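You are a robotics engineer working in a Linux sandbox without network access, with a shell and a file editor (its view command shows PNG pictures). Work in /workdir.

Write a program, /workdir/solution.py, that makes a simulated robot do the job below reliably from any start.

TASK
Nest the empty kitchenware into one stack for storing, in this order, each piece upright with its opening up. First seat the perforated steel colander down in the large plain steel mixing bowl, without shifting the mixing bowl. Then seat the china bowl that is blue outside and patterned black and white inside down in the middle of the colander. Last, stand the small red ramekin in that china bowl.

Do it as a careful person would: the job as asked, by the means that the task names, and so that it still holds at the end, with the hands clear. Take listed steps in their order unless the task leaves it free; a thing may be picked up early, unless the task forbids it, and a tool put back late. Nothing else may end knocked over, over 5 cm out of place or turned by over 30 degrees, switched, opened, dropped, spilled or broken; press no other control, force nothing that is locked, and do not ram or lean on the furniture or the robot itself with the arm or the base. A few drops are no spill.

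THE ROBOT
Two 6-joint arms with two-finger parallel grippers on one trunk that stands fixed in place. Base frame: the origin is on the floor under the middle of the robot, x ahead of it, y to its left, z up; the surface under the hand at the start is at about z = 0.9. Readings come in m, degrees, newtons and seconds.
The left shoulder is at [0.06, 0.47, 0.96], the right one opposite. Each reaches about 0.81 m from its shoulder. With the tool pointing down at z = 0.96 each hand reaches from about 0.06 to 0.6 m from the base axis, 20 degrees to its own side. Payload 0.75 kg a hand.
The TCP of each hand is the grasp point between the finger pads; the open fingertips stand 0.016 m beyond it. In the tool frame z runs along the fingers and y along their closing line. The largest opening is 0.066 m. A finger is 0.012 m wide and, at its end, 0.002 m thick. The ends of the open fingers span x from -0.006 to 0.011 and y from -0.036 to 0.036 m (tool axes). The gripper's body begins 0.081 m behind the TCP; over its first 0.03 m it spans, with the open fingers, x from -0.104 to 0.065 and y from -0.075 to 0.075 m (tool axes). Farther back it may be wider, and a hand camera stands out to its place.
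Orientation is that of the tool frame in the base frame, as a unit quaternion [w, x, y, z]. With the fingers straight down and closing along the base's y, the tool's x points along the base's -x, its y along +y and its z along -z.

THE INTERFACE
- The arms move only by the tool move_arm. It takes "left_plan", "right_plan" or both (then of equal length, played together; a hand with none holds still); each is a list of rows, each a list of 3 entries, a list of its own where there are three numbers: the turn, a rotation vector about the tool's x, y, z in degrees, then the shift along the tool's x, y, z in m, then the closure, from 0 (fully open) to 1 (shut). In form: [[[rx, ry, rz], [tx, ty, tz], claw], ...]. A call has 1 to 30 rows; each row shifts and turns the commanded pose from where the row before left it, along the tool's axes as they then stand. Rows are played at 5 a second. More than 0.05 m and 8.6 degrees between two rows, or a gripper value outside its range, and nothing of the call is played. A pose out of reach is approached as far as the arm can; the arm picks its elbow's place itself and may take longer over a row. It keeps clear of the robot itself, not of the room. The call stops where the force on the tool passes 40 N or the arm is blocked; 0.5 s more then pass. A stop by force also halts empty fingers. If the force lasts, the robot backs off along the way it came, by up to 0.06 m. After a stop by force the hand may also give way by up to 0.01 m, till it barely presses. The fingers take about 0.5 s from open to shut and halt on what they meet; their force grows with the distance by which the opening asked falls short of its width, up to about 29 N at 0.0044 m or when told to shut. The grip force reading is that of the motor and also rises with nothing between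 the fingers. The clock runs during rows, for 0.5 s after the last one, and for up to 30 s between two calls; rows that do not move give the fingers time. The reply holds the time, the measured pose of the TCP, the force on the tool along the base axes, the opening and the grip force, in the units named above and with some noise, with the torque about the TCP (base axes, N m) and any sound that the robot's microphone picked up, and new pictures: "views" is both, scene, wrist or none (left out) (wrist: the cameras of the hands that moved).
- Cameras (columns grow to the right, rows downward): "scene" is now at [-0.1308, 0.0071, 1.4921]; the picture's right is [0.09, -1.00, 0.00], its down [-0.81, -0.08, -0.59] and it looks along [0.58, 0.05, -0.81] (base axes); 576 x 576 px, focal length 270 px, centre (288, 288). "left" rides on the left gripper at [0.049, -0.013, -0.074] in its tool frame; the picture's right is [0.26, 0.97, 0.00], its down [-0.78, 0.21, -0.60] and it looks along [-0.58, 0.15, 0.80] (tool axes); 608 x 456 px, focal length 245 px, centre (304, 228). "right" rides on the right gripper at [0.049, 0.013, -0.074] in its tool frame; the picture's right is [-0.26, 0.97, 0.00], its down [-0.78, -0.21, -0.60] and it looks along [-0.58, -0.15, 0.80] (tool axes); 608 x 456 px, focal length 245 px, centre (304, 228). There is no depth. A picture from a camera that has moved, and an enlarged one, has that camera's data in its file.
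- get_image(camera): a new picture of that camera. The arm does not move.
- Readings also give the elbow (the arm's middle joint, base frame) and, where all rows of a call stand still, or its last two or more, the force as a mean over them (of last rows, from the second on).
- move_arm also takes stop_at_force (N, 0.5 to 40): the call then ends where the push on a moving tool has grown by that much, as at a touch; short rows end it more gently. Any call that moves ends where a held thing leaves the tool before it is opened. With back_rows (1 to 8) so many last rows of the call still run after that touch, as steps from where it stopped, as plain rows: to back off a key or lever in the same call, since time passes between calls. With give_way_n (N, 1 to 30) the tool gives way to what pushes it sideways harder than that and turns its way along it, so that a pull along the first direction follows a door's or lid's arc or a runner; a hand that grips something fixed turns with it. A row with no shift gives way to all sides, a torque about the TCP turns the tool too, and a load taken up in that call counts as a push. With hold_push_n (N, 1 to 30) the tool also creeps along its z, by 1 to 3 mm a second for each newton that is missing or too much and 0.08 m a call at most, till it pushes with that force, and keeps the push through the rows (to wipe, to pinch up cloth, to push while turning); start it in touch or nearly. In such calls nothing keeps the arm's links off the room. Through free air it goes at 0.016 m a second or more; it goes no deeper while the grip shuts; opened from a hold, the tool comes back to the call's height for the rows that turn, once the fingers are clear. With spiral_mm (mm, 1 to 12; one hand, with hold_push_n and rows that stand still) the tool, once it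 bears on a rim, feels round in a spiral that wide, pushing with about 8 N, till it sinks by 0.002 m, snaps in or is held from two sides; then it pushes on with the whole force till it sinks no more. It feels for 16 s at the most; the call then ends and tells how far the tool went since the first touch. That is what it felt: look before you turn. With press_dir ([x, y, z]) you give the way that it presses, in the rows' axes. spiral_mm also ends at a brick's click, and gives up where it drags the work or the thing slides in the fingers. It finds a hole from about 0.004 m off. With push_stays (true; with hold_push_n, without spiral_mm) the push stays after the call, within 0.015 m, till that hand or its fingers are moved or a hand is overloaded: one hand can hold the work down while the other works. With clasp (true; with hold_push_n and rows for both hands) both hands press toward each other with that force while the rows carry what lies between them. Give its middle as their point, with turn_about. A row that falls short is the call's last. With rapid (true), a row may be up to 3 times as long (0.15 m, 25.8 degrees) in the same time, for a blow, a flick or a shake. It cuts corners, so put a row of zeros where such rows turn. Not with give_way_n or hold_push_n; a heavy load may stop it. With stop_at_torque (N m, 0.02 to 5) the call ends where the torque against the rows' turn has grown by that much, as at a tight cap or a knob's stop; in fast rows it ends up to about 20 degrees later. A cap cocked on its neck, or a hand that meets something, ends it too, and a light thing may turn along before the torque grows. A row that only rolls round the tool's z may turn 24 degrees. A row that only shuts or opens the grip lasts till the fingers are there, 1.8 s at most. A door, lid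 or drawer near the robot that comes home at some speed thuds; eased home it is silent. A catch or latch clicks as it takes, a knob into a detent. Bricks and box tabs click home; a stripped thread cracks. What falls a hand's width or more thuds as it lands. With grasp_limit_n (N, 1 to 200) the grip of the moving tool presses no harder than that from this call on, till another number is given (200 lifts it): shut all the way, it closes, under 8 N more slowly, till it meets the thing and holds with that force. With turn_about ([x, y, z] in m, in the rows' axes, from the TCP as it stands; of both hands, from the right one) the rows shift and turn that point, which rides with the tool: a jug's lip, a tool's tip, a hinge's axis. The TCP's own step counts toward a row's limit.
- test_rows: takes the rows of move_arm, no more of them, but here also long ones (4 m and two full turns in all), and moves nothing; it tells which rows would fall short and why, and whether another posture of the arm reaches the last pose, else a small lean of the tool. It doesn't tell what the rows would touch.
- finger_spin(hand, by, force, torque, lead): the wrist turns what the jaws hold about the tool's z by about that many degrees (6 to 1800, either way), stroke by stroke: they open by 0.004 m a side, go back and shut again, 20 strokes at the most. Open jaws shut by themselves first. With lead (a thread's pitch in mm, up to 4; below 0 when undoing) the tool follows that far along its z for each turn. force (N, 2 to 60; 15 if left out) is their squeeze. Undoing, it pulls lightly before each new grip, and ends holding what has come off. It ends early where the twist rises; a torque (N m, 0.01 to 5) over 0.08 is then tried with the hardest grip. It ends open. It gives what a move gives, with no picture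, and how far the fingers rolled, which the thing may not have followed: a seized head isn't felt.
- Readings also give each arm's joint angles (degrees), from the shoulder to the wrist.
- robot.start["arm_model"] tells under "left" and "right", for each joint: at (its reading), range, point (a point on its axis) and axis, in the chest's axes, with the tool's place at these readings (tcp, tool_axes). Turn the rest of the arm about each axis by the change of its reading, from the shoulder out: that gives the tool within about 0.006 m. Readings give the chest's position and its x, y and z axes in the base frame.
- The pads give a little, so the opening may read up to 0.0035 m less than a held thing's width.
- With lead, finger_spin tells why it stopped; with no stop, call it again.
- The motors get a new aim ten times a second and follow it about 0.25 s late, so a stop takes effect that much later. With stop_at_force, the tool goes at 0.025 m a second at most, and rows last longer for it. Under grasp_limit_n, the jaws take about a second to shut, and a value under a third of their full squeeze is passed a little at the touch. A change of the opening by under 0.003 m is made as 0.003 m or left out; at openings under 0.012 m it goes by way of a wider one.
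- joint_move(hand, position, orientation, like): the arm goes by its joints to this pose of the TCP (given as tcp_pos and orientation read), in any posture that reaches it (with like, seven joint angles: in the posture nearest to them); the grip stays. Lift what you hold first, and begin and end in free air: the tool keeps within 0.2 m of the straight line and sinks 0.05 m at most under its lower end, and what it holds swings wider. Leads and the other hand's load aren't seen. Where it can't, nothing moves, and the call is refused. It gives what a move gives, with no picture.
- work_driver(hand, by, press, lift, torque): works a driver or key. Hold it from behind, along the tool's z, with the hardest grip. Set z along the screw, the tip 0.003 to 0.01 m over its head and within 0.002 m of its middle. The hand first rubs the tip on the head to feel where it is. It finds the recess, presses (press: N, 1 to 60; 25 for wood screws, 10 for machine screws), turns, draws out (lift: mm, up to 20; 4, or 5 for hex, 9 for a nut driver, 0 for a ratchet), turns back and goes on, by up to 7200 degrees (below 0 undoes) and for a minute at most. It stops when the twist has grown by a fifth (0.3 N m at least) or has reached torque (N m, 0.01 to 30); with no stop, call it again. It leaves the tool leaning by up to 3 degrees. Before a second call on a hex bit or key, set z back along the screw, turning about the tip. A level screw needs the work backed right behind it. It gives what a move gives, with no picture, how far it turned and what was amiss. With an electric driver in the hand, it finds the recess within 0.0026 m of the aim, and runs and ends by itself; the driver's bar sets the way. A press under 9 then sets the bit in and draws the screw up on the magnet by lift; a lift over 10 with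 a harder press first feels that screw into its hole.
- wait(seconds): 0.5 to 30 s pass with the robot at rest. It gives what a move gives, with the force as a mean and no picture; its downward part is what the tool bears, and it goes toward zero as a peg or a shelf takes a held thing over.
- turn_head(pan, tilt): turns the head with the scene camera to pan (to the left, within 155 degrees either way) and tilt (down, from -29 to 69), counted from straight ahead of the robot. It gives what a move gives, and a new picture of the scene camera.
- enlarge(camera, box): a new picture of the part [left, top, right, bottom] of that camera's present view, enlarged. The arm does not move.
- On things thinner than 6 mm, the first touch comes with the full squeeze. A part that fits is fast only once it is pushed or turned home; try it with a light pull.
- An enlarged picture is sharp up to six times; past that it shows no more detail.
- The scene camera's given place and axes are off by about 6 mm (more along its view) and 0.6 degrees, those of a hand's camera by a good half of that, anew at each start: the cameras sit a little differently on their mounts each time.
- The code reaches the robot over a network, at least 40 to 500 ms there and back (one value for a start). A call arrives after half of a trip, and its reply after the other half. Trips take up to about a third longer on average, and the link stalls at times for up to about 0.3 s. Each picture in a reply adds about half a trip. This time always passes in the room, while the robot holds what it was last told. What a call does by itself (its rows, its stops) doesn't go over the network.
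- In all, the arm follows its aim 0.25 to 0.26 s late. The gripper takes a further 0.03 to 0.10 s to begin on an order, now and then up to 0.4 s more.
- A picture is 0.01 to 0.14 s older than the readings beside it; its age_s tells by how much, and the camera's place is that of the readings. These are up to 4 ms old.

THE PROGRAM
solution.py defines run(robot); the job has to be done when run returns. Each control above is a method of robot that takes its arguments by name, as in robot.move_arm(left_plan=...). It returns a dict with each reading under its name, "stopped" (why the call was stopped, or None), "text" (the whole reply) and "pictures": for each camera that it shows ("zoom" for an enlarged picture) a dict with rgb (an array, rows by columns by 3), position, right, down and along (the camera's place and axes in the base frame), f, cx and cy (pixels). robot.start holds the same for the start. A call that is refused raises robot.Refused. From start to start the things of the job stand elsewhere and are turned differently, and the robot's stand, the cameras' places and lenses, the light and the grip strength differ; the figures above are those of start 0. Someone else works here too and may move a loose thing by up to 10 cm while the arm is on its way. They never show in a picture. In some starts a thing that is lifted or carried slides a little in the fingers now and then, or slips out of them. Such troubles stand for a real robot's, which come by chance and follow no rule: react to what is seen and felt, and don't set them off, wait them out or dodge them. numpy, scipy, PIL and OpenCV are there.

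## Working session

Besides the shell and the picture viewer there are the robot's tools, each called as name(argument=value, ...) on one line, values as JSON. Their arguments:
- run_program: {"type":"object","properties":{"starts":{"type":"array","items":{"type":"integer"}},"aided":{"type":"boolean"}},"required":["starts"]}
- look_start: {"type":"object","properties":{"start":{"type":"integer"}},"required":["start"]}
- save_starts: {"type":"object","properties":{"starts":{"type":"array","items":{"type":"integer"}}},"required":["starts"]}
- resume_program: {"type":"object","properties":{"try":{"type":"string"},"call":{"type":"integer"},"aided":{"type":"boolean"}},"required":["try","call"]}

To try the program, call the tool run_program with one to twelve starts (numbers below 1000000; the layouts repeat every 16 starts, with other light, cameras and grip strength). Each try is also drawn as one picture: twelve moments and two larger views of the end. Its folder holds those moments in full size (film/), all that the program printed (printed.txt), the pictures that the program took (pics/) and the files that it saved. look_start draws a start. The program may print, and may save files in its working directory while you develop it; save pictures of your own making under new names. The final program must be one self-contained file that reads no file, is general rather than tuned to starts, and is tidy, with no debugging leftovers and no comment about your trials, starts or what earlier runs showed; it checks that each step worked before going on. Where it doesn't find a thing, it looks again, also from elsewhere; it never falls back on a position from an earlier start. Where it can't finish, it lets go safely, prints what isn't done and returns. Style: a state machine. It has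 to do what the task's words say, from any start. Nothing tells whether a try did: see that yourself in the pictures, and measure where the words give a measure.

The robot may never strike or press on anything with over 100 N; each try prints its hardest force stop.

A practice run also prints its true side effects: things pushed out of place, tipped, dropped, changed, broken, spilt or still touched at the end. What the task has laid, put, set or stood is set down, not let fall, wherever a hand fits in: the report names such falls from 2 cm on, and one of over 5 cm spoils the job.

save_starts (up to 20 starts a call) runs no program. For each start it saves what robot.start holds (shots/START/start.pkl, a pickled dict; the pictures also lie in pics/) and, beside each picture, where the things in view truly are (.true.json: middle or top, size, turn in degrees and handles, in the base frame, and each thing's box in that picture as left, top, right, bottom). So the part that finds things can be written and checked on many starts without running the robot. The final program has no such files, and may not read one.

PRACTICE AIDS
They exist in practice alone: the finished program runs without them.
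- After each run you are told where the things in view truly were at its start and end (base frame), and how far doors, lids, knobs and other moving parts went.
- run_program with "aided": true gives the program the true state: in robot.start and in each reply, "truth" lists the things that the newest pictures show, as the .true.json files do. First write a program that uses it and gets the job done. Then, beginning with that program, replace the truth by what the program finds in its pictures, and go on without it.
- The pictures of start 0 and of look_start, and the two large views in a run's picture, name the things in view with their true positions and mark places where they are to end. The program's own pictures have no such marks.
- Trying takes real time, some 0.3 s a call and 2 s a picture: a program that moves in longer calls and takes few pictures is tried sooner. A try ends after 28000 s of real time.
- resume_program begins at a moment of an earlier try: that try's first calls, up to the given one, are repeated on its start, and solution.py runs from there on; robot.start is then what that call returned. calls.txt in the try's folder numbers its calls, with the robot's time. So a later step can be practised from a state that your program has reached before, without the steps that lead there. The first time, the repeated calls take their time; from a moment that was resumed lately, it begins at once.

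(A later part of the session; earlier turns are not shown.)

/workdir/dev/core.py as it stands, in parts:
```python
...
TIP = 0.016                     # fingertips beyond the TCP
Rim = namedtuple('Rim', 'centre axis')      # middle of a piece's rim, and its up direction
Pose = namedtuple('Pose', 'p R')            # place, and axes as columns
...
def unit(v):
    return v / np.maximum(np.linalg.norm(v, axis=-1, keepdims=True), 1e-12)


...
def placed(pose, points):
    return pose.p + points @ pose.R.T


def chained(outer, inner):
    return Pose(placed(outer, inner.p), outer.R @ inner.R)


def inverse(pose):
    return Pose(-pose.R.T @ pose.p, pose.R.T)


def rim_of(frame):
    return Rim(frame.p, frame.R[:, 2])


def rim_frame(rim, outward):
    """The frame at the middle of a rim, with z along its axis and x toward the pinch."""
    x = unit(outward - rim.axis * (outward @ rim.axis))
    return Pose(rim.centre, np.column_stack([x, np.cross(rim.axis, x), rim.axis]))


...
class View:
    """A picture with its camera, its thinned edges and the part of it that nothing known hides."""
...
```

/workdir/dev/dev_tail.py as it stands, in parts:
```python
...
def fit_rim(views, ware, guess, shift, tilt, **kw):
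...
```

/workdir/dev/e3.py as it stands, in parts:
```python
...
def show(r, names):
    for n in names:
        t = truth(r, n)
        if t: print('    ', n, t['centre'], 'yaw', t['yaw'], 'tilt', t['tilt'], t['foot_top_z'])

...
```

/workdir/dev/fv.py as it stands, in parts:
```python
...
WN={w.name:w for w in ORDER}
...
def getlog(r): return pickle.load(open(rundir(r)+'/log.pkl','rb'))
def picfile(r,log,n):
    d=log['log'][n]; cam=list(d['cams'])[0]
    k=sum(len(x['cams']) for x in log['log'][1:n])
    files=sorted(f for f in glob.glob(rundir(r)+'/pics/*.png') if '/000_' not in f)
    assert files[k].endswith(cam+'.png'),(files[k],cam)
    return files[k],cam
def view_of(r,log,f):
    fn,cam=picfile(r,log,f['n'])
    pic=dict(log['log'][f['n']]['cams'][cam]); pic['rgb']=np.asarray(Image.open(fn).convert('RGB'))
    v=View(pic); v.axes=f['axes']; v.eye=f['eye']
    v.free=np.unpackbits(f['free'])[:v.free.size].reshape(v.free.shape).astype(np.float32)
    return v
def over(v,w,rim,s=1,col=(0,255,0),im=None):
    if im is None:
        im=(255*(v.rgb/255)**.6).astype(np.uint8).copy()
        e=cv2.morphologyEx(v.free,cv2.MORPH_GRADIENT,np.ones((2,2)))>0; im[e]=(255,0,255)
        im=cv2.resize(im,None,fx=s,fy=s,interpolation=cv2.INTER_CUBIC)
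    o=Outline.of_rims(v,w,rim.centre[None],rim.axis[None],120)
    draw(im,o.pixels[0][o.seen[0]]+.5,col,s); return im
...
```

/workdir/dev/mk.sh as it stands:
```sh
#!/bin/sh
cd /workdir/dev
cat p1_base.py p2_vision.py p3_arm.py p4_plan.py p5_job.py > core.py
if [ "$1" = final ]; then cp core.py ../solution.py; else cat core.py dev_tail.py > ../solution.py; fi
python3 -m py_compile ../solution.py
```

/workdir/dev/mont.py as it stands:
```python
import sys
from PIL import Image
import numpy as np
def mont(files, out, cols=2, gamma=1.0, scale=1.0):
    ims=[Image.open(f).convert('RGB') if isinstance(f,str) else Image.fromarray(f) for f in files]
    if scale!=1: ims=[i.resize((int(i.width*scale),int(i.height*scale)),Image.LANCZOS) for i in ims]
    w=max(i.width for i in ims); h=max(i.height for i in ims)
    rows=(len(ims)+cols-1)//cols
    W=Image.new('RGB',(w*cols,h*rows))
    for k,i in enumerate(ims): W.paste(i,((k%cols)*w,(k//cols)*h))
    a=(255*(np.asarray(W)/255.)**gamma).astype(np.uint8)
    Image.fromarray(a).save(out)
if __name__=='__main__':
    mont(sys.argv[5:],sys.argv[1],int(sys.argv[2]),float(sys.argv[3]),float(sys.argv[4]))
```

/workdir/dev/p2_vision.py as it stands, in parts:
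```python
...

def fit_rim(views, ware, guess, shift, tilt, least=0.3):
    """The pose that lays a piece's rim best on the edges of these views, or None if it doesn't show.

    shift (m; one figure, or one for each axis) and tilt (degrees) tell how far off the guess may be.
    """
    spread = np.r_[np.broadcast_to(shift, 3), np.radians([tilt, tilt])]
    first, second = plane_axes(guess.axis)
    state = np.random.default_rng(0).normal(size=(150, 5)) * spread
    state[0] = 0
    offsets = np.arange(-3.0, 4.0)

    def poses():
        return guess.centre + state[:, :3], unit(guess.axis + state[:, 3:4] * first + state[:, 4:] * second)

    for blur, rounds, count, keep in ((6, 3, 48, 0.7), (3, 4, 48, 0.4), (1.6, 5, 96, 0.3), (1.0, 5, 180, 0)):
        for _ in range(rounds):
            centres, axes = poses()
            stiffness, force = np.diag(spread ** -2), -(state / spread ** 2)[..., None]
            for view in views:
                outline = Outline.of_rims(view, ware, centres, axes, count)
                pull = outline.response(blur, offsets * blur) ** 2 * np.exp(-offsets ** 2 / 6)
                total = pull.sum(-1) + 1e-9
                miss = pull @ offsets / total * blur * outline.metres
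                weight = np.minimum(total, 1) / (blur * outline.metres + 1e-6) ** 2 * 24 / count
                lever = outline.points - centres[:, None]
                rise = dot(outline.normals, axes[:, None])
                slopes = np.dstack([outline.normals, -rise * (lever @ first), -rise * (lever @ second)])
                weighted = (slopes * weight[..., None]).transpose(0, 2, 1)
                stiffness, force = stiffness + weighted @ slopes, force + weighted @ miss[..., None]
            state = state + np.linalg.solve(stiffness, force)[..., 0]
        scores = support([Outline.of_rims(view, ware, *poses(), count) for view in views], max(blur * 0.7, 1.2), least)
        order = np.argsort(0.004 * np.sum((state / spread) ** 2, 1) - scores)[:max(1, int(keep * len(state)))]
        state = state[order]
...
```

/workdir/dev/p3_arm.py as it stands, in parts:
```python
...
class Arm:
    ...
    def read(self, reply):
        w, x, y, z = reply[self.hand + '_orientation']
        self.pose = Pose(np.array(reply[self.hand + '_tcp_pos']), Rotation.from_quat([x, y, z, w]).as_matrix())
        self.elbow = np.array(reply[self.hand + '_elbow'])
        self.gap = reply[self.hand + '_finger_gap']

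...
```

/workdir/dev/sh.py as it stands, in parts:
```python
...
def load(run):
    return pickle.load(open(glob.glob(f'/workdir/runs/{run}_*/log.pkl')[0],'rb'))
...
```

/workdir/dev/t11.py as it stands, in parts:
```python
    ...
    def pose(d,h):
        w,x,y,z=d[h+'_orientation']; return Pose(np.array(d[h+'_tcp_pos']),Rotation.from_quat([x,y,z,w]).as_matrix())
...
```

```bash
cd /workdir/runs/006_start2 && grep -v "^   #[0-9]* [lr] t=" dev.txt | sed -n '/== close_in colander/,/== locate ramekin/p' | cut -c1-190; cat /workdir/dev/fv.py /workdir/dev/tools.py
```

```text
== close_in colander t=12.7
   #12 fit col l s=0.83 move=[-2.7 10.9 -8.2] axis=[ 0.8 -2.9] err=[-0.7 12.9 -7.6] true=[460. 330. 962.] tilt 0
== grasp colander t=16.6
   #16 fit col l s=0.63 move=[-2.2 -6.1 -4.1] axis=[ 0.5 -6.4] err=[  2.1   9.2 -11.3] true=[457. 331. 963.] tilt 0
== lift colander t=18.4
   #18 fit col l s=0.81 move=[ 1.5  1.8 -6.2] axis=[4.9 0.1] err=[  1.3   8.3 -10.4] true=[ 453.  333. 1119.] tilt 5
== carry colander t=22.0
      plan_seating side 0 tip 3 foot [0.  0.  4.8] now [ -2.6 290.  140.2] grip [r 111 d 28 [19. -1.]] read [r 111 d 36 [19. -1.]]
   #20 fit col l s=0.82 move=[0.9 2.3 0.3] axis=[ 0.3 -0.2] err=[  8.4  11.8 -10. ] true=[ 444.   42. 1120.] tilt 3
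== lower colander t=25.7
   #21 fit col sr s=0.72 move=[-5. -6.  1.] axis=[1.3 2.9] err=[ 2.4  2.3 -0.7] true=[ 444.   42. 1120.] tilt 3
   #21 fit mix sr s=0.83 move=[ 0.  -0.1  0. ] axis=[0.1 0. ] err=[2.2 1.1 0.5] true=[450.  50. 962.] tilt 0
      plan_seating side 0 tip 3 foot [0.  0.  3.1] now [ -7.3 -10.  144.3] grip [r 110 d 27 [19. -0.]] read [r 112 d 33 [17.  4.]]
   #24 fit col sr s=0.74 move=[ 1.  -0.1 -1.3] axis=[ 2.3 -1.5] err=[ 3.3  1.7 -1.3] true=[ 452.   47. 1044.] tilt 3
   #24 fit mix sr s=0.66 move=[-0.  -0.1  0.2] axis=[0.2 0.3] err=[2.  0.8 0.7] true=[450.  50. 962.] tilt 0
      plan_seating side 0 tip 3 foot [0.  0.  3.1] now [ 0.6 -0.8 67.7] grip [r 111 d 26 [19. -0.]] read [r 113 d 32 [17.  4.]]
   #27 fit col sr s=0.78 move=[-0.5 -0.3  0.9] axis=[ 2.7 -2.5] err=[2.9 1.1 0.1] true=[451.  47. 998.] tilt 3
   #27 fit mix sr s=0.58 move=[ 0.8  0.  -0.7] axis=[-0. -0.] err=[ 3.1  1.3 -0.2] true=[450.  50. 962.] tilt 0
      plan_seating side 0 tip 3 foot [0.  0.  3.5] now [-1.3 -0.4 22.7] grip [r 111 d 27 [19.  0.]] read [r 112 d 33 [17.  4.]]
   #30 fit col sr s=0.76 move=[-0.1 -0.1  0.3] axis=[ 2.4 -2.7] err=[2.6 1.1 0.1] true=[452.  48. 981.] tilt 3
   #30 fit mix sr s=0.51 move=[ 0.8  0.  -0.1] axis=[-0.2 -0.1] err=[3.3 1.3 0.5] true=[450.  50. 962.] tilt 0
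      plan_seating side 0 tip 3 foot [0.  0.  3.7] now [-0.2  0.8  5.6] grip [r 111 d 27 [19.  0.]] read [r 112 d 33 [17.  4.]]
   #33 fit col sr s=0.76 move=[-0.3  0.3  2.2] axis=[ 1.2 -1.5] err=[ 2.6  1.4 -0.7] true=[453.  47. 976.] tilt 2
   #33 fit mix sr s=0.61 move=[ 2.7 -1.5 -0.3] axis=[-0.1 -0.3] err=[3.1 2.1 0.2] true=[452.  48. 962.] tilt 0
      plan_seating side -0 tip 3 foot [0.  0.  3.1] now [-0.7  0.3  0.3] grip [r 110 d 27 [18.  0.]] read [r 112 d 33 [16.  4.]]
== release colander t=36.3
== inspect colander t=45.8
   #39 fit col sr s=0.80 move=[ 2.8 -0.9  1.7] axis=[ 3.5 -1.1] err=[ 3.   1.1 -0.1] true=[451.  49. 974.] tilt 3
== locate china bowl t=45.8
   #43 fit chi s s=0.99 move=[-2.1  1.5  0.8] axis=[-0.3 -0.1] err=[2.1 3.5 1.3] true=[ 371. -272.  937.] tilt 0
      colour_match 0.78
      plan_pinch left 148 [r 91 d 21 [ 49. -18.]] cost 39.9
      plan_pinch right -147 [r 89 d 24 [14. 27.]] cost 19.2
== sight_stack china bowl t=50.0
   #45 fit col s s=0.76 move=[ 0.4 -0.   0. ] axis=[ 3.6 -1. ] err=[ 3.3  1.  -0.1] true=[451.  49. 974.] tilt 3
   #47 fit col l s=0.73 move=[ -0.6  20.4 -15. ] axis=[ 2.6 -2.9] err=[  3.8  23.4 -15.2] true=[451.  49. 974.] tilt 3
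   #48 fit col l s=0.87 move=[-0.5  0.8  1.3] axis=[ 4.  -3.7] err=[  1.8  25.2 -13.7] true=[451.  49. 974.] tilt 3
== approach china bowl t=55.5
== close_in china bowl t=59.5
   #50 fit chi r s=0.99 move=[-4.5 -2.6 -0.1] axis=[-0.7 -0. ] err=[-1.3  0.5  0.4] true=[ 371. -272.  937.] tilt 0
== grasp china bowl t=63.2
   #54 fit chi r s=0.94 move=[-0.9  2.1 -1.2] axis=[-2.9  1.1] err=[-0.8  1.4 -2.4] true=[ 372. -271.  938.] tilt 0
== lift china bowl t=65.1
   #56 fit chi r s=0.82 move=[0.1 2.  0.1] axis=[1.6 1.7] err=[0.6 3.3 1.5] true=[ 371. -275. 1111.] tilt 6
== carry china bowl t=69.1
      plan_seating side -20 tip 12 foot [0.  0.  9.6] now [ -81.4 -323.7  131.1] grip [r 91 d 22 [15. 29.]] read [r 91 d 22 [15. 29.]]
   #58 fit chi r s=0.78 move=[0.1 1.1 0.4] axis=[-1.5 -1.1] err=[-0.5  4.4  2. ] true=[ 458.   42. 1110.] tilt 3
== lower china bowl t=73.5
   #59 fit chi sl s=0.82 move=[ 2.4 -5.7  0.3] axis=[ 2.7 -1.5] err=[-0.9 -1.   2.5] true=[ 458.   42. 1110.] tilt 3
   #59 fit col sl s=0.80 move=[-0.2  0.1 -0.2] axis=[ 3.5 -1.1] err=[ 3.2  1.1 -0.3] true=[451.  49. 974.] tilt 3
      plan_seating side -20 tip 12 foot [ 0.   0.  12.3] now [  3.3  -8.8 128.3] grip [r 92 d 23 [16. 29.]] read [r 90 d 29 [17. 28.]]
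   #62 fit chi sl s=0.79 move=[ 4.6  1.7 -3.5] axis=[6.4 2.9] err=[ 4.3  1.7 -1.9] true=[ 459.   56. 1038.] tilt 7
   #62 fit col sl s=0.81 move=[-0.3  0.2 -0.2] axis=[ 3.4 -1.1] err=[ 3.2  1.3 -0.3] true=[451.  49. 974.] tilt 3
      plan_seating side -20 tip 12 foot [ 0.   0.  12.9] now [ 7.2  4.9 51.5] grip [r 97 d 20 [15. 30.]] read [r 95 d 26 [16. 28.]]
   #65 fit chi sl s=0.82 move=[-1.5  0.5  0.8] axis=[8.7 5.3] err=[ 4.   2.  -1.2] true=[ 454.   54. 1011.] tilt 11
   #65 fit col sl s=0.80 move=[-0.3  0.3 -0.3] axis=[ 3.7 -1.2] err=[ 2.9  1.5 -0.4] true=[451.  49. 974.] tilt 3
      plan_seating side -20 tip 12 foot [ 0.   0.  11.2] now [ 0.3  1.7 27.3] grip [r 96 d 19 [15. 29.]] read [r 94 d 25 [16. 28.]]
   #68 fit chi sl s=0.88 move=[ 0.4 -0.4 -0.1] axis=[9.8 6.4] err=[ 4.5  1.  -0.6] true=[454.  54. 997.] tilt 12
   #68 fit col sl s=0.78 move=[-0.2  0.2 -0. ] axis=[ 3.6 -1.1] err=[ 3.1  1.3 -0.1] true=[451.  49. 974.] tilt 3
      plan_seating side -20 tip 12 foot [ 0.   0.  11.3] now [ 0.1 -0.  13.9] grip [r 96 d 19 [15. 30.]] read [r 94 d 25 [16. 28.]]
   #71 fit chi sl s=0.90 move=[-0.5  0.4  2.6] axis=[9.6 6.1] err=[ 3.6  1.7 -0.8] true=[456.  54. 987.] tilt 12
   #71 fit col sl s=0.71 move=[ 2.9  3.6 -0.1] axis=[ 4.1 -0.2] err=[ 3.6  1.6 -1.2] true=[453.  51. 975.] tilt 4
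      plan_seating side -20 tip 12 foot [ 0.  -0.  11.4] now [-1.5 -2.8  3.6] grip [r 95 d 20 [14. 29.]] read [r 94 d 26 [16. 28.]]
   #74 fit chi sl s=0.92 move=[ 0.3 -0.1 -0.4] axis=[9.6 6.3] err=[ 4.1  1.2 -1.3] true=[456.  55. 987.] tilt 12
   #74 fit col sl s=0.70 move=[0.3 0.7 0.1] axis=[ 4.  -0.1] err=[ 3.9  2.2 -2.1] true=[453.  51. 976.] tilt 4
      plan_seating side -20 tip 12 foot [ 0.  -0.  11.1] now [-1.1 -2.4  3.5] grip [r 96 d 20 [14. 30.]] read [r 94 d 26 [15. 28.]]
   #77 fit chi sl s=0.87 move=[-0.   0.3  0.2] axis=[9.6 6.3] err=[ 3.8  1.  -1.3] true=[458.  58. 987.] tilt 12
   #77 fit col sl s=0.71 move=[2.1 3.7 0.2] axis=[3.9 0.1] err=[ 3.9  2.  -1.9] true=[455.  54. 976.] tilt 4
      plan_seating side -20 tip 10 foot [ 3.4  2.2 15.8] now [-4.8 -5.4 -1.2] grip [r 96 d 20 [14. 29.]] read [r 94 d 26 [15. 28.]]
== release china bowl t=87.5
== inspect china bowl t=98.0
   #83 fit chi sl s=0.95 move=[ 9.  -7.2 -1. ] axis=[ 3.2 -0.9] err=[ 2.9  1.6 -0. ] true=[461.  50. 971.] tilt 3
== locate ramekin t=98.0
"""fv.py RUN_START cols scale n1 n2 ...: overlays of the fits made at these calls"""
from tools import *
import glob, core
from core import *
WN={w.name:w for w in ORDER}
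def rundir(r):
    a,b=r.split('_'); return f'/workdir/runs/{int(a):03d}_start{b}'
def getlog(r): return pickle.load(open(rundir(r)+'/log.pkl','rb'))
def picfile(r,log,n):
    d=log['log'][n]; cam=list(d['cams'])[0]
    k=sum(len(x['cams']) for x in log['log'][1:n])
    files=sorted(f for f in glob.glob(rundir(r)+'/pics/*.png') if '/000_' not in f)
    assert files[k].endswith(cam+'.png'),(files[k],cam)
    return files[k],cam
def view_of(r,log,f):
    fn,cam=picfile(r,log,f['n'])
    pic=dict(log['log'][f['n']]['cams'][cam]); pic['rgb']=np.asarray(Image.open(fn).convert('RGB'))
    v=View(pic); v.axes=f['axes']; v.eye=f['eye']
    v.free=np.unpackbits(f['free'])[:v.free.size].reshape(v.free.shape).astype(np.float32)
    return v
def over(v,w,rim,s=1,col=(0,255,0),im=None):
    if im is None:
        im=(255*(v.rgb/255)**.6).astype(np.uint8).copy()
        e=cv2.morphologyEx(v.free,cv2.MORPH_GRADIENT,np.ones((2,2)))>0; im[e]=(255,0,255)
        im=cv2.resize(im,None,fx=s,fy=s,interpolation=cv2.INTER_CUBIC)
    o=Outline.of_rims(v,w,rim.centre[None],rim.axis[None],120)
    draw(im,o.pixels[0][o.seen[0]]+.5,col,s); return im
if __name__=='__main__':
    ims=[]; s=float(sys.argv[2])
    for a in sys.argv[3:]:
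        r,ns=a.split(':'); log=getlog(r)
        for n in ns.split(','):
            fs=[f for f in log['fits'] if f['n']==int(n)]
            v=view_of(r,log,fs[0]); im=None
            for f,col in zip(fs,[(0,255,0),(255,255,0),(0,255,255),(255,0,0)]*3): im=over(v,WN[f['ware']],Rim(*f['rim']),s,col,im)
            ims.append(im)
    mont(ims,'/workdir/pics/a.png',int(sys.argv[1]))
import pickle, json, numpy as np, cv2
from scipy.spatial.transform import Rotation as Rot
from PIL import Image
import sys; sys.path.insert(0,'/workdir/dev')
from mont import mont
np.set_printoptions(precision=4, suppress=True, linewidth=160)
def proj(pic,P):
    d=np.asarray(P)-pic['position']; z=d@pic['along']
    return np.stack([pic['cx']+pic['f']*(d@pic['right'])/z, pic['cy']+pic['f']*(d@pic['down'])/z],-1)
def ray(pic,uv):
    uv=np.asarray(uv,float)
    return pic['along']+((uv[...,0:1]-pic['cx'])*pic['right']+(uv[...,1:2]-pic['cy'])*pic['down'])/pic['f']
def onplane(pic,uv,z):
    r=ray(pic,uv); return pic['position']+r*((z-pic['position'][2])/r[...,2:3])
def rect(pic,c,half,res):
    n=int(2*half/res); a=(np.arange(n)-n/2+.5)*res
    X,Y=np.meshgrid(-a,-a,indexing='ij')
    uv=proj(pic,np.stack([c[0]+X,c[1]+Y,np.full_like(X,c[2])],-1)).astype(np.float32)-0.5
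    return cv2.remap(pic['rgb'],uv[...,0],uv[...,1],cv2.INTER_LINEAR)
def circ(c,r,n=180):
    t=np.linspace(0,2*np.pi,n,endpoint=False)
    return np.asarray(c)+r*np.stack([np.cos(t),np.sin(t),0*t],-1)
def draw(im,uv,col,s=1):
    for p in uv:
        if np.isfinite(p).all() and abs(p).max()<1e4: cv2.circle(im,(int((p[0]*s-.5)*16),int((p[1]*s-.5)*16)),8,col,-1,cv2.LINE_AA,4)
def moved(pic,x):
    R=Rot.from_rotvec(x[3:6]).as_matrix(); p=dict(pic)
    p['position']=pic['position']+x[:3]
    for k in('right','down','along'): p[k]=R@pic[k]
    return p
```

```bash
cd /workdir/dev && python3 - <<'E'
s=open('fv.py').read()
a=s.index('def view_of'); b=s.index('def over(')
s=s[:a]+'''def view_of(r,log,f,k=0):
    d=f['views'][k]
    fn,cam=picfile(r,log,d['n'])
    pic=dict(log['log'][d['n']]['cams'][cam]); pic['rgb']=np.asarray(Image.open(fn).convert('RGB'))
    v=View(pic); v.axes=d['axes']; v.eye=d['eye']
    v.free=np.unpackbits(d['free'])[:v.free.size].reshape(v.free.shape).astype(np.float32)
    return v
def views_of(r,log,f): return [view_of(r,log,f,k) for k in range(len(f['views']))]
'''+s[b:]
a=s.index("            v=view_of(r,log,fs[0])")
b=s.index("    mont(ims")
s=s[:a]+'''            for k in range(len(fs[0]['views'])):
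                v=view_of(r,log,fs[0],k); im=None
                for f,col in zip(fs,[(0,255,0),(255,255,0),(0,255,255),(255,0,0)]*3): im=over(v,WN[f['ware']],Rim(*f['rim']),s,col,im)
                ims.append(im)
'''+s[b:]
open('fv.py','w').write(s)
E
python3 fv.py 2 1.2 6_7:26,30,32,34
```

```text
(no output)
```

View /workdir/pics/a.png

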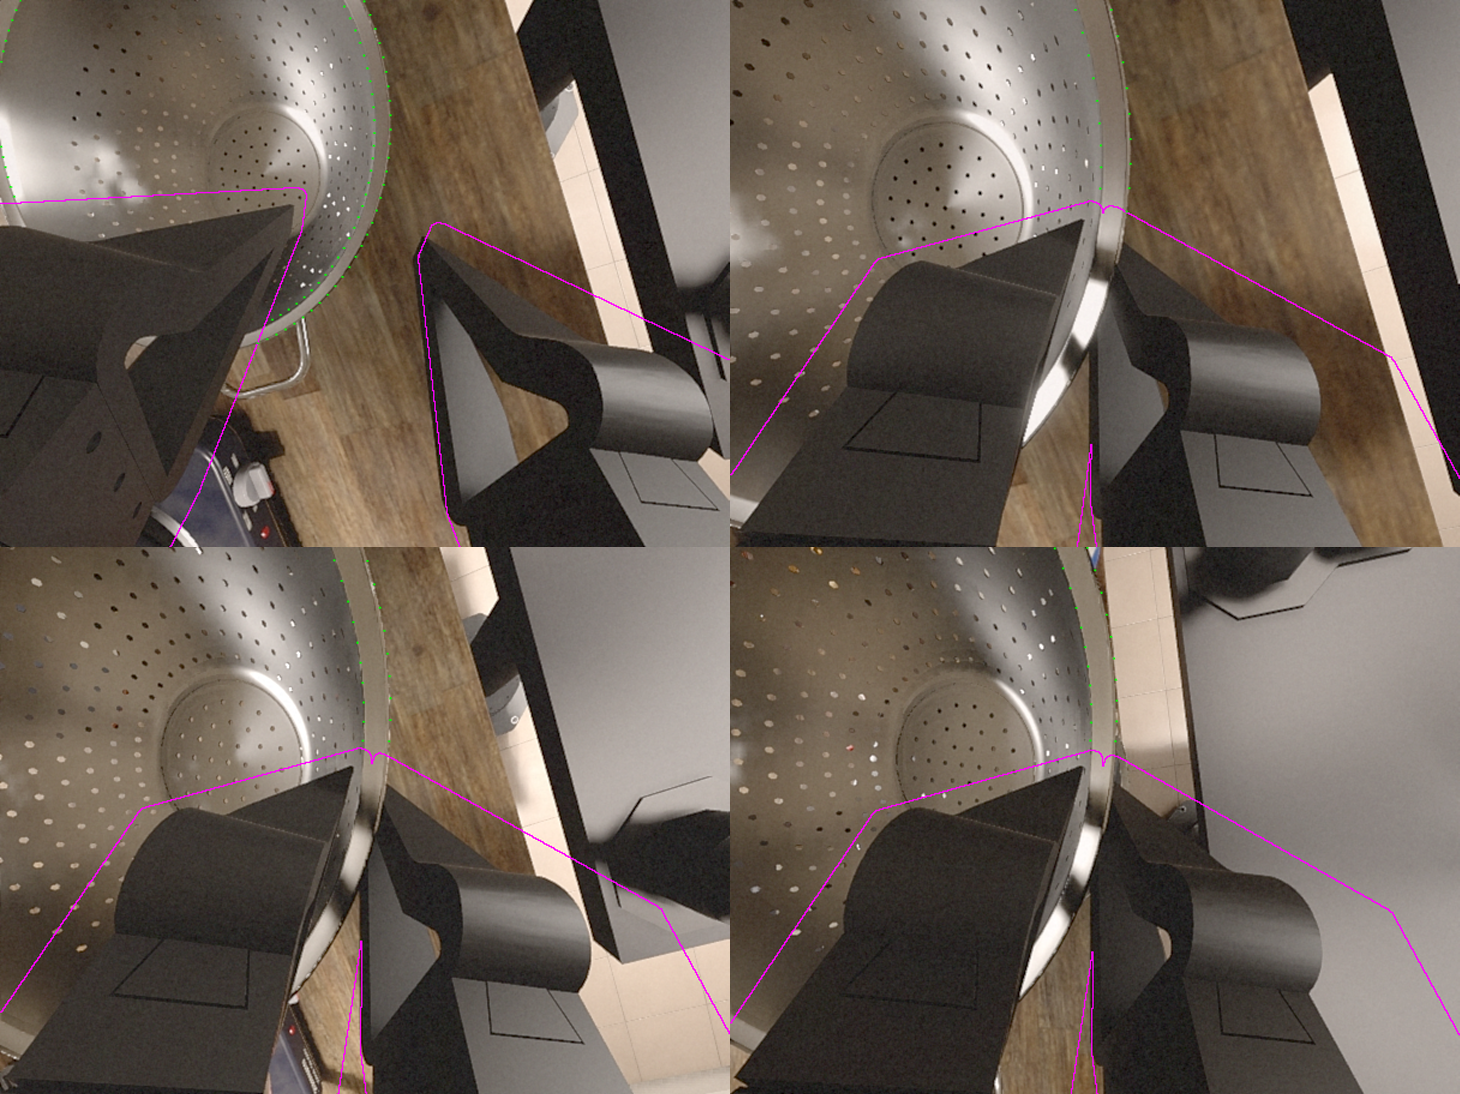

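```bash
cd /workdir/dev && mkdir -p old2 && cp p*.py dev_tail.py old2/ && python3 - <<'E'
s=open('p2_vision.py').read()
s=s.replace('''def fit_rim(views, ware, guess, shift, tilt, least=0.3):
    """The pose that lays a piece's rim best on the edges of these views, or None if it doesn't show.

    shift (m; one figure, or one for each axis) and tilt (degrees) tell how far off the guess may be.
    """
''','''def fit_rim(views, ware, guess, shift, tilt, least=0.3, pivot=None, slack=1e-6):
    """The pose that lays a piece's rim best on the edges of these views, or None if it doesn't show.

    shift (m; one figure, or one for each axis) and tilt (degrees, about the pivot) tell how far off
    the guess may be, and slack (m) how far off the views themselves are.
    """
    pivot = guess.centre if pivot is None else pivot
''')
s=s.replace('''        return guess.centre + state[:, :3], unit(guess.axis + state[:, 3:4] * first + state[:, 4:] * second)
''','''        lean = state[:, 3:4] * first + state[:, 4:] * second
        return guess.centre + state[:, :3] + np.outer(lean @ (pivot - guess.centre), guess.axis), unit(guess.axis + lean)
''')
s=s.replace("(blur * outline.metres + 1e-6)","(blur * outline.metres + slack)")
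s=s.replace("lever = outline.points - centres[:, None]","lever = outline.points - (pivot + state[:, None, :3])")
open('p2_vision.py','w').write(s)
E
./mk.sh; cat > t13.py <<'E'
from fv import *
def pose_at(log,n,h):
    d=log['log'][n]; w,x,y,z=d[h+'_orientation']; return Pose(np.array(d[h+'_tcp_pos']),Rotation.from_quat([x,y,z,w]).as_matrix())
def _g(g): return f"[r {g.p[0]*1000:.0f} d {-(g.p+TIP*g.R[:,2])[2]*1000:.0f} {np.degrees(np.arcsin(-g.R[:2,2])).round()}]"
def grip_on(pose,rim): return chained(inverse(rim_frame(rim,pose.p-rim.centre)),pose)
for r in sys.argv[1:]:
    log=getlog(r); g0=None
    for f in log['fits']:
        w=WN[f['ware']]
        if f['state'] in('grasp','lift','carry'):
            h=f['views'][0]['cam']; n=f['n']; pose=pose_at(log,n-1,h)
            if f['state']=='grasp': g0=grip_on(pose,Rim(*f['guess']))
            v=view_of(r,log,f); fr=chained(pose,inverse(g0)); out=[_g(g0),_g(grip_on(pose,Rim(*f['rim'])))]
            for sh,sl in((.003,1e-6),(.003,.001),(.003,.002),(.005,.002)):
                rim=fit_rim([v],w,rim_of(fr),sh,6.,least=.1,pivot=placed(fr,np.array([w.radius,0,0])),slack=sl)
                out.append(_g(grip_on(pose,rim)) if rim else 'FAIL')
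            print(r,n,w.name[:3],f['state'][:4],*out); last=h
        elif f['state']=='lower' and g0 is not None and len(f['views'])==2:
            print('    outer',_g(grip_on(pose_at(log,f['n']-1,last),Rim(*f['rim'])))); g0=None
E
python3 t13.py 6_0 6_2 6_7
python3 - <<'E'
import pickle
for r in ('006_start0','006_start7'):
    log=pickle.load(open(f'/workdir/runs/{r}/log.pkl','rb'))['log']
    last={}
    for d in log[:70]:
        for t in d.get('truth') or []:
            if t['name'] in ('colander','serving bowl') and t['centre'][2]<.965:
                k=(tuple(t['centre']),t.get('turn'))
                if last.get(t['name'])!=k: print(r,d['n'],d['clock'],t['name'],k)
                last[t['name']]=k
E
```

```text
6_0 16 col gras [r 111 d 28 [14.  0.]] [r 112 d 22 [12. -2.]] [r 111 d 26 [13. -1.]] [r 111 d 28 [13. -0.]] [r 111 d 28 [13. -0.]] [r 111 d 28 [13. -0.]]
6_0 18 col lift [r 111 d 28 [14.  0.]] [r 113 d 26 [14. -1.]] [r 112 d 27 [15. -1.]] [r 112 d 28 [14. -0.]] [r 111 d 28 [14.  0.]] [r 112 d 28 [14. -0.]]
6_0 20 col carr [r 111 d 28 [14.  0.]] [r 113 d 27 [15. -1.]] [r 113 d 26 [15. -1.]] [r 112 d 28 [15. -0.]] [r 111 d 28 [14.  0.]] [r 112 d 28 [14.  0.]]
006_start0 0 0.0 colander ((0.41, 0.33, 0.962), None)
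006_start0 0 0.0 serving bowl ((0.4, -0.253, 0.937), None)
006_start0 15 18.8 colander ((0.41, 0.325, 0.964), None)
006_start0 52 61.3 serving bowl ((0.345, -0.262, 0.937), None)
006_start0 69 86.6 serving bowl ((0.345, -0.261, 0.938), None)
006_start7 0 0.0 colander ((0.46, 0.23, 0.962), None)
006_start7 0 0.0 serving bowl ((0.365, -0.418, 0.937), None)
006_start7 12 19.6 colander ((0.478, 0.21, 0.962), None)Traceback (most recent call last):
  File "/workdir/dev/t13.py", line 19, in <module>
    print('    outer',_g(grip_on(pose_at(log,f['n']-1,last),Rim(*f['rim'])))); g0=None
                                 ~~~~~~~^^^^^^^^^^^^^^^^^^^
  File "/workdir/dev/t13.py", line 3, in pose_at
    d=log['log'][n]; w,x,y,z=d[h+'_orientation']; return Pose(np.array(d[h+'_tcp_pos']),Rotation.from_quat([x,y,z,w]).as_matrix())
                             ~^^^^^^^^^^^^^^^^^^
KeyError: 'left_orientation'
Traceback (most recent call last):
  File "<stdin>", line 9, in <module>
KeyError: 'clock'
```

```bash
cd /workdir/dev && python3 - <<'E'
s=open('t13.py').read()
s=s.replace("    d=log['log'][n]; w,x,y,z","    while h+'_orientation' not in log['log'][n]: n-=1\n    d=log['log'][n]; w,x,y,z")
open('t13.py','w').write(s)
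E
python3 t13.py 6_0 6_2 6_7; python3 - <<'E'
import pickle
log=pickle.load(open(f'/workdir/runs/006_start7/log.pkl','rb'))['log']
for n in (0,12,13,19):
    print([t for t in log[n].get('truth') or [] if t['name']=='colander'])
print(log[14]['text'])
E
```

```text
6_0 16 col gras [r 111 d 28 [14.  0.]] [r 112 d 22 [12. -2.]] [r 111 d 26 [13. -1.]] [r 111 d 28 [13. -0.]] [r 111 d 28 [13. -0.]] [r 111 d 28 [13. -0.]]
6_0 18 col lift [r 111 d 28 [14.  0.]] [r 113 d 26 [14. -1.]] [r 112 d 27 [15. -1.]] [r 112 d 28 [14. -0.]] [r 111 d 28 [14.  0.]] [r 112 d 28 [14. -0.]]
6_0 20 col carr [r 111 d 28 [14.  0.]] [r 113 d 27 [15. -1.]] [r 113 d 26 [15. -1.]] [r 112 d 28 [15. -0.]] [r 111 d 28 [14.  0.]] [r 112 d 28 [14.  0.]]
    outer [r 103 d 41 [17.  0.]]
6_0 70 chi gras [r 90 d 25 [16.  0.]] [r 92 d 23 [14.  1.]] [r 91 d 26 [15. -0.]] [r 91 d 26 [15. -0.]] FAIL [r 91 d 26 [15.  0.]]
6_0 72 chi lift [r 90 d 25 [16.  0.]] [r 93 d 19 [12.  3.]] [r 91 d 25 [17. -0.]] [r 90 d 26 [17. -1.]] FAIL [r 90 d 25 [17. -1.]]
6_0 74 chi carr [r 90 d 25 [16.  0.]] [r 93 d 25 [17. -0.]] [r 91 d 25 [17.  0.]] [r 91 d 26 [17. -1.]] FAIL [r 91 d 25 [17. -1.]]
    outer [r 103 d 21 [17.  1.]]
6_0 108 ram gras [r 43 d 18 [4. 0.]] [r 44 d 20 [ 5. -0.]] [r 44 d 19 [ 5. -0.]] [r 43 d 18 [ 4. -1.]] FAIL [r 43 d 18 [ 4. -1.]]
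6_0 110 ram lift [r 43 d 18 [4. 0.]] [r 44 d 16 [ 3. -1.]] [r 44 d 16 [ 3. -1.]] FAIL FAIL FAIL
6_0 112 ram carr [r 43 d 18 [4. 0.]] [r 44 d 20 [ 6. -0.]] [r 44 d 19 [ 6. -0.]] [r 43 d 18 [ 4. -1.]] FAIL [r 43 d 18 [ 4. -1.]]
    outer [r 51 d 12 [6. 2.]]
6_2 16 col gras [r 111 d 28 [14.  0.]] [r 111 d 27 [16. -2.]] [r 110 d 27 [14. -2.]] [r 110 d 28 [13. -1.]] FAIL [r 110 d 28 [13. -1.]]
6_2 18 col lift [r 111 d 28 [14.  0.]] [r 111 d 28 [19. -1.]] [r 110 d 26 [20. -2.]] [r 110 d 26 [18.  0.]] [r 110 d 26 [18.  1.]] [r 110 d 26 [18.  1.]]
6_2 20 col carr [r 111 d 28 [14.  0.]] [r 110 d 27 [19. -0.]] [r 110 d 27 [19. -0.]] [r 110 d 26 [18.  0.]] [r 110 d 26 [18.  1.]] [r 110 d 26 [17.  1.]]
    outer [r 112 d 33 [17.  4.]]
6_2 54 chi gras [r 89 d 24 [15. 27.]] [r 90 d 21 [14. 29.]] [r 89 d 23 [16. 30.]] [r 89 d 24 [15. 27.]] [r 89 d 24 [15. 27.]] [r 89 d 24 [15. 27.]]
6_2 56 chi lift [r 89 d 24 [15. 27.]] [r 91 d 22 [15. 29.]] [r 90 d 24 [15. 27.]] [r 90 d 24 [15. 27.]] [r 89 d 24 [15. 27.]] [r 90 d 24 [15. 27.]]
6_2 58 chi carr [r 89 d 24 [15. 27.]] [r 92 d 23 [16. 29.]] [r 90 d 25 [15. 25.]] [r 90 d 24 [15. 26.]] [r 89 d 24 [15. 27.]] [r 90 d 24 [15. 26.]]
    outer [r 90 d 29 [17. 28.]]
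6_2 98 ram gras [r 43 d 17 [ 5. 27.]] [r 41 d 16 [ 8. 24.]] [r 41 d 17 [ 8. 24.]] [r 41 d 17 [ 8. 23.]] [r 41 d 17 [ 8. 23.]] [r 41 d 17 [ 8. 24.]]
6_2 100 ram lift [r 43 d 17 [ 5. 27.]] [r 41 d 21 [11. 24.]] [r 42 d 19 [10. 24.]] [r 41 d 17 [ 8. 24.]] [r 41 d 17 [ 8. 24.]] [r 41 d 17 [ 8. 25.]]
6_2 102 ram carr [r 43 d 17 [ 5. 27.]] [r 41 d 21 [10. 24.]] [r 41 d 19 [ 9. 25.]] [r 41 d 17 [ 8. 24.]] [r 41 d 17 [ 8. 24.]] [r 41 d 17 [ 8. 25.]]
    outer [r 46 d 15 [ 7. 27.]]
6_7 30 col gras [r 111 d 26 [ 13. -27.]] [r 114 d 20 [ 10. -27.]] [r 114 d 25 [ 13. -29.]] [r 113 d 26 [ 13. -27.]] FAIL FAIL
6_7 32 col lift [r 111 d 26 [ 13. -27.]] [r 116 d 9 [  7. -27.]] [r 115 d 22 [ 13. -33.]] FAIL FAIL FAIL
6_7 34 col carr [r 111 d 26 [ 13. -27.]] [r 117 d 4 [  5. -27.]] [r 116 d 23 [ 13. -31.]] FAIL FAIL FAIL
    outer [r 107 d 36 [ 17. -24.]]
6_7 71 chi gras [r 90 d 25 [16. -0.]] [r 88 d 25 [16. -1.]] [r 88 d 25 [16. -1.]] [r 88 d 25 [17. -0.]] [r 89 d 25 [17. -0.]] [r 88 d 25 [16. -0.]]
6_7 73 chi lift [r 90 d 25 [16. -0.]] [r 88 d 30 [19.  1.]] [r 88 d 25 [22. -1.]] [r 89 d 25 [17.  0.]] [r 89 d 25 [16. -0.]] [r 89 d 25 [16.  0.]]
6_7 75 chi carr [r 90 d 25 [16. -0.]] [r 87 d 32 [23. -2.]] [r 90 d 25 [22.  0.]] [r 90 d 25 [20. -2.]] [r 89 d 25 [20. -2.]] [r 88 d 24 [20. -2.]]
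    outer [r 87 d 28 [23. -2.]]
6_7 112 ram gras [r 43 d 18 [4. 9.]] [r 39 d 16 [4. 9.]] [r 39 d 17 [ 5. 10.]] [r 40 d 17 [ 6. 10.]] [r 41 d 17 [ 7. 10.]] [r 40 d 17 [5. 9.]]
6_7 114 ram lift [r 43 d 18 [4. 9.]] [r 40 d 12 [ 3. 10.]] [r 40 d 15 [ 5. 10.]] [r 40 d 17 [ 6. 10.]] [r 41 d 17 [ 7. 10.]] [r 40 d 17 [6. 9.]]
6_7 116 ram carr [r 43 d 18 [4. 9.]] [r 40 d 13 [ 4. 10.]] [r 40 d 15 [ 6. 10.]] [r 40 d 17 [ 7. 10.]] [r 41 d 17 [7. 9.]] [r 40 d 16 [6. 9.]]
    outer [r 43 d 19 [ 6. 10.]]
[{'name': 'colander', 'centre': [0.46, 0.23, 0.962], 'size': [0.3, 0.236, 0.125], 'yaw': -90.0, 'tilt': 0, 'foot_top_z': [0.9, 1.025], 'handles': [[0.46, 0.083, 1.021], [0.46, 0.377, 1.021]]}]
[{'name': 'colander', 'centre': [0.478, 0.21, 0.962], 'size': [0.3, 0.236, 0.125], 'yaw': -90.0, 'tilt': 0, 'foot_top_z': [0.9, 1.025], 'handles': [[0.478, 0.062, 1.021], [0.478, 0.357, 1.021]]}]
[{'name': 'colander', 'centre': [0.505, 0.179, 0.963], 'size': [0.3, 0.236, 0.125], 'yaw': -90.0, 'tilt': 0, 'foot_top_z': [0.9, 1.025], 'handles': [[0.504, 0.032, 1.021], [0.506, 0.326, 1.021]]}]
[{'name': 'colander', 'centre': [0.509, 0.174, 0.962], 'size': [0.3, 0.236, 0.125], 'yaw': -90.0, 'tilt': 0, 'foot_top_z': [0.9, 1.025], 'handles': [[0.508, 0.027, 1.021], [0.51, 0.321, 1.021]]}]
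clock: 22.6
left_tcp_pos: [0.3702, 0.3317, 1.1112]
left_orientation: [-0.145, -0.45, 0.856, -0.211]
left_force: [-12.1, 1.0, -10.0]
left_torque: [0.09, -0.29, 0.15]
left_finger_gap: 0.0461
left_grasp_force: 0.2
left_joint angles: [7.1, -6.6, 0.0, 92.8, 29.8, 93.1, 64.3]
left_elbow: [0.0849, 0.467, 1.2649]
right_tcp_pos: [0.2464, -0.2812, 1.3047]
right_orientation: [0.149, -0.38, 0.91, 0.065]
right_force: [-2.6, -2.9, -7.8]
right_torque: [0.11, -0.06, 0.02]
right_finger_gap: 0.066
right_grasp_force: 0.0
right_joint angles: [45.1, -10.0, 0.0, 50.5, 0.4, 120.9, 0.0]
right_elbow: [0.065, -0.4649, 1.2658]
left joints allow a turn about the tool's z of: [240.0, -110.0]
chest position: [-0.0, -0.0001, 0.96]
chest axes: [[1.0, 0.0, 0.0], [0.0, 1.0, 0.0], [0.0, 0.0, 1.0]]
head pan, tilt: [0.0, 48.0]
```

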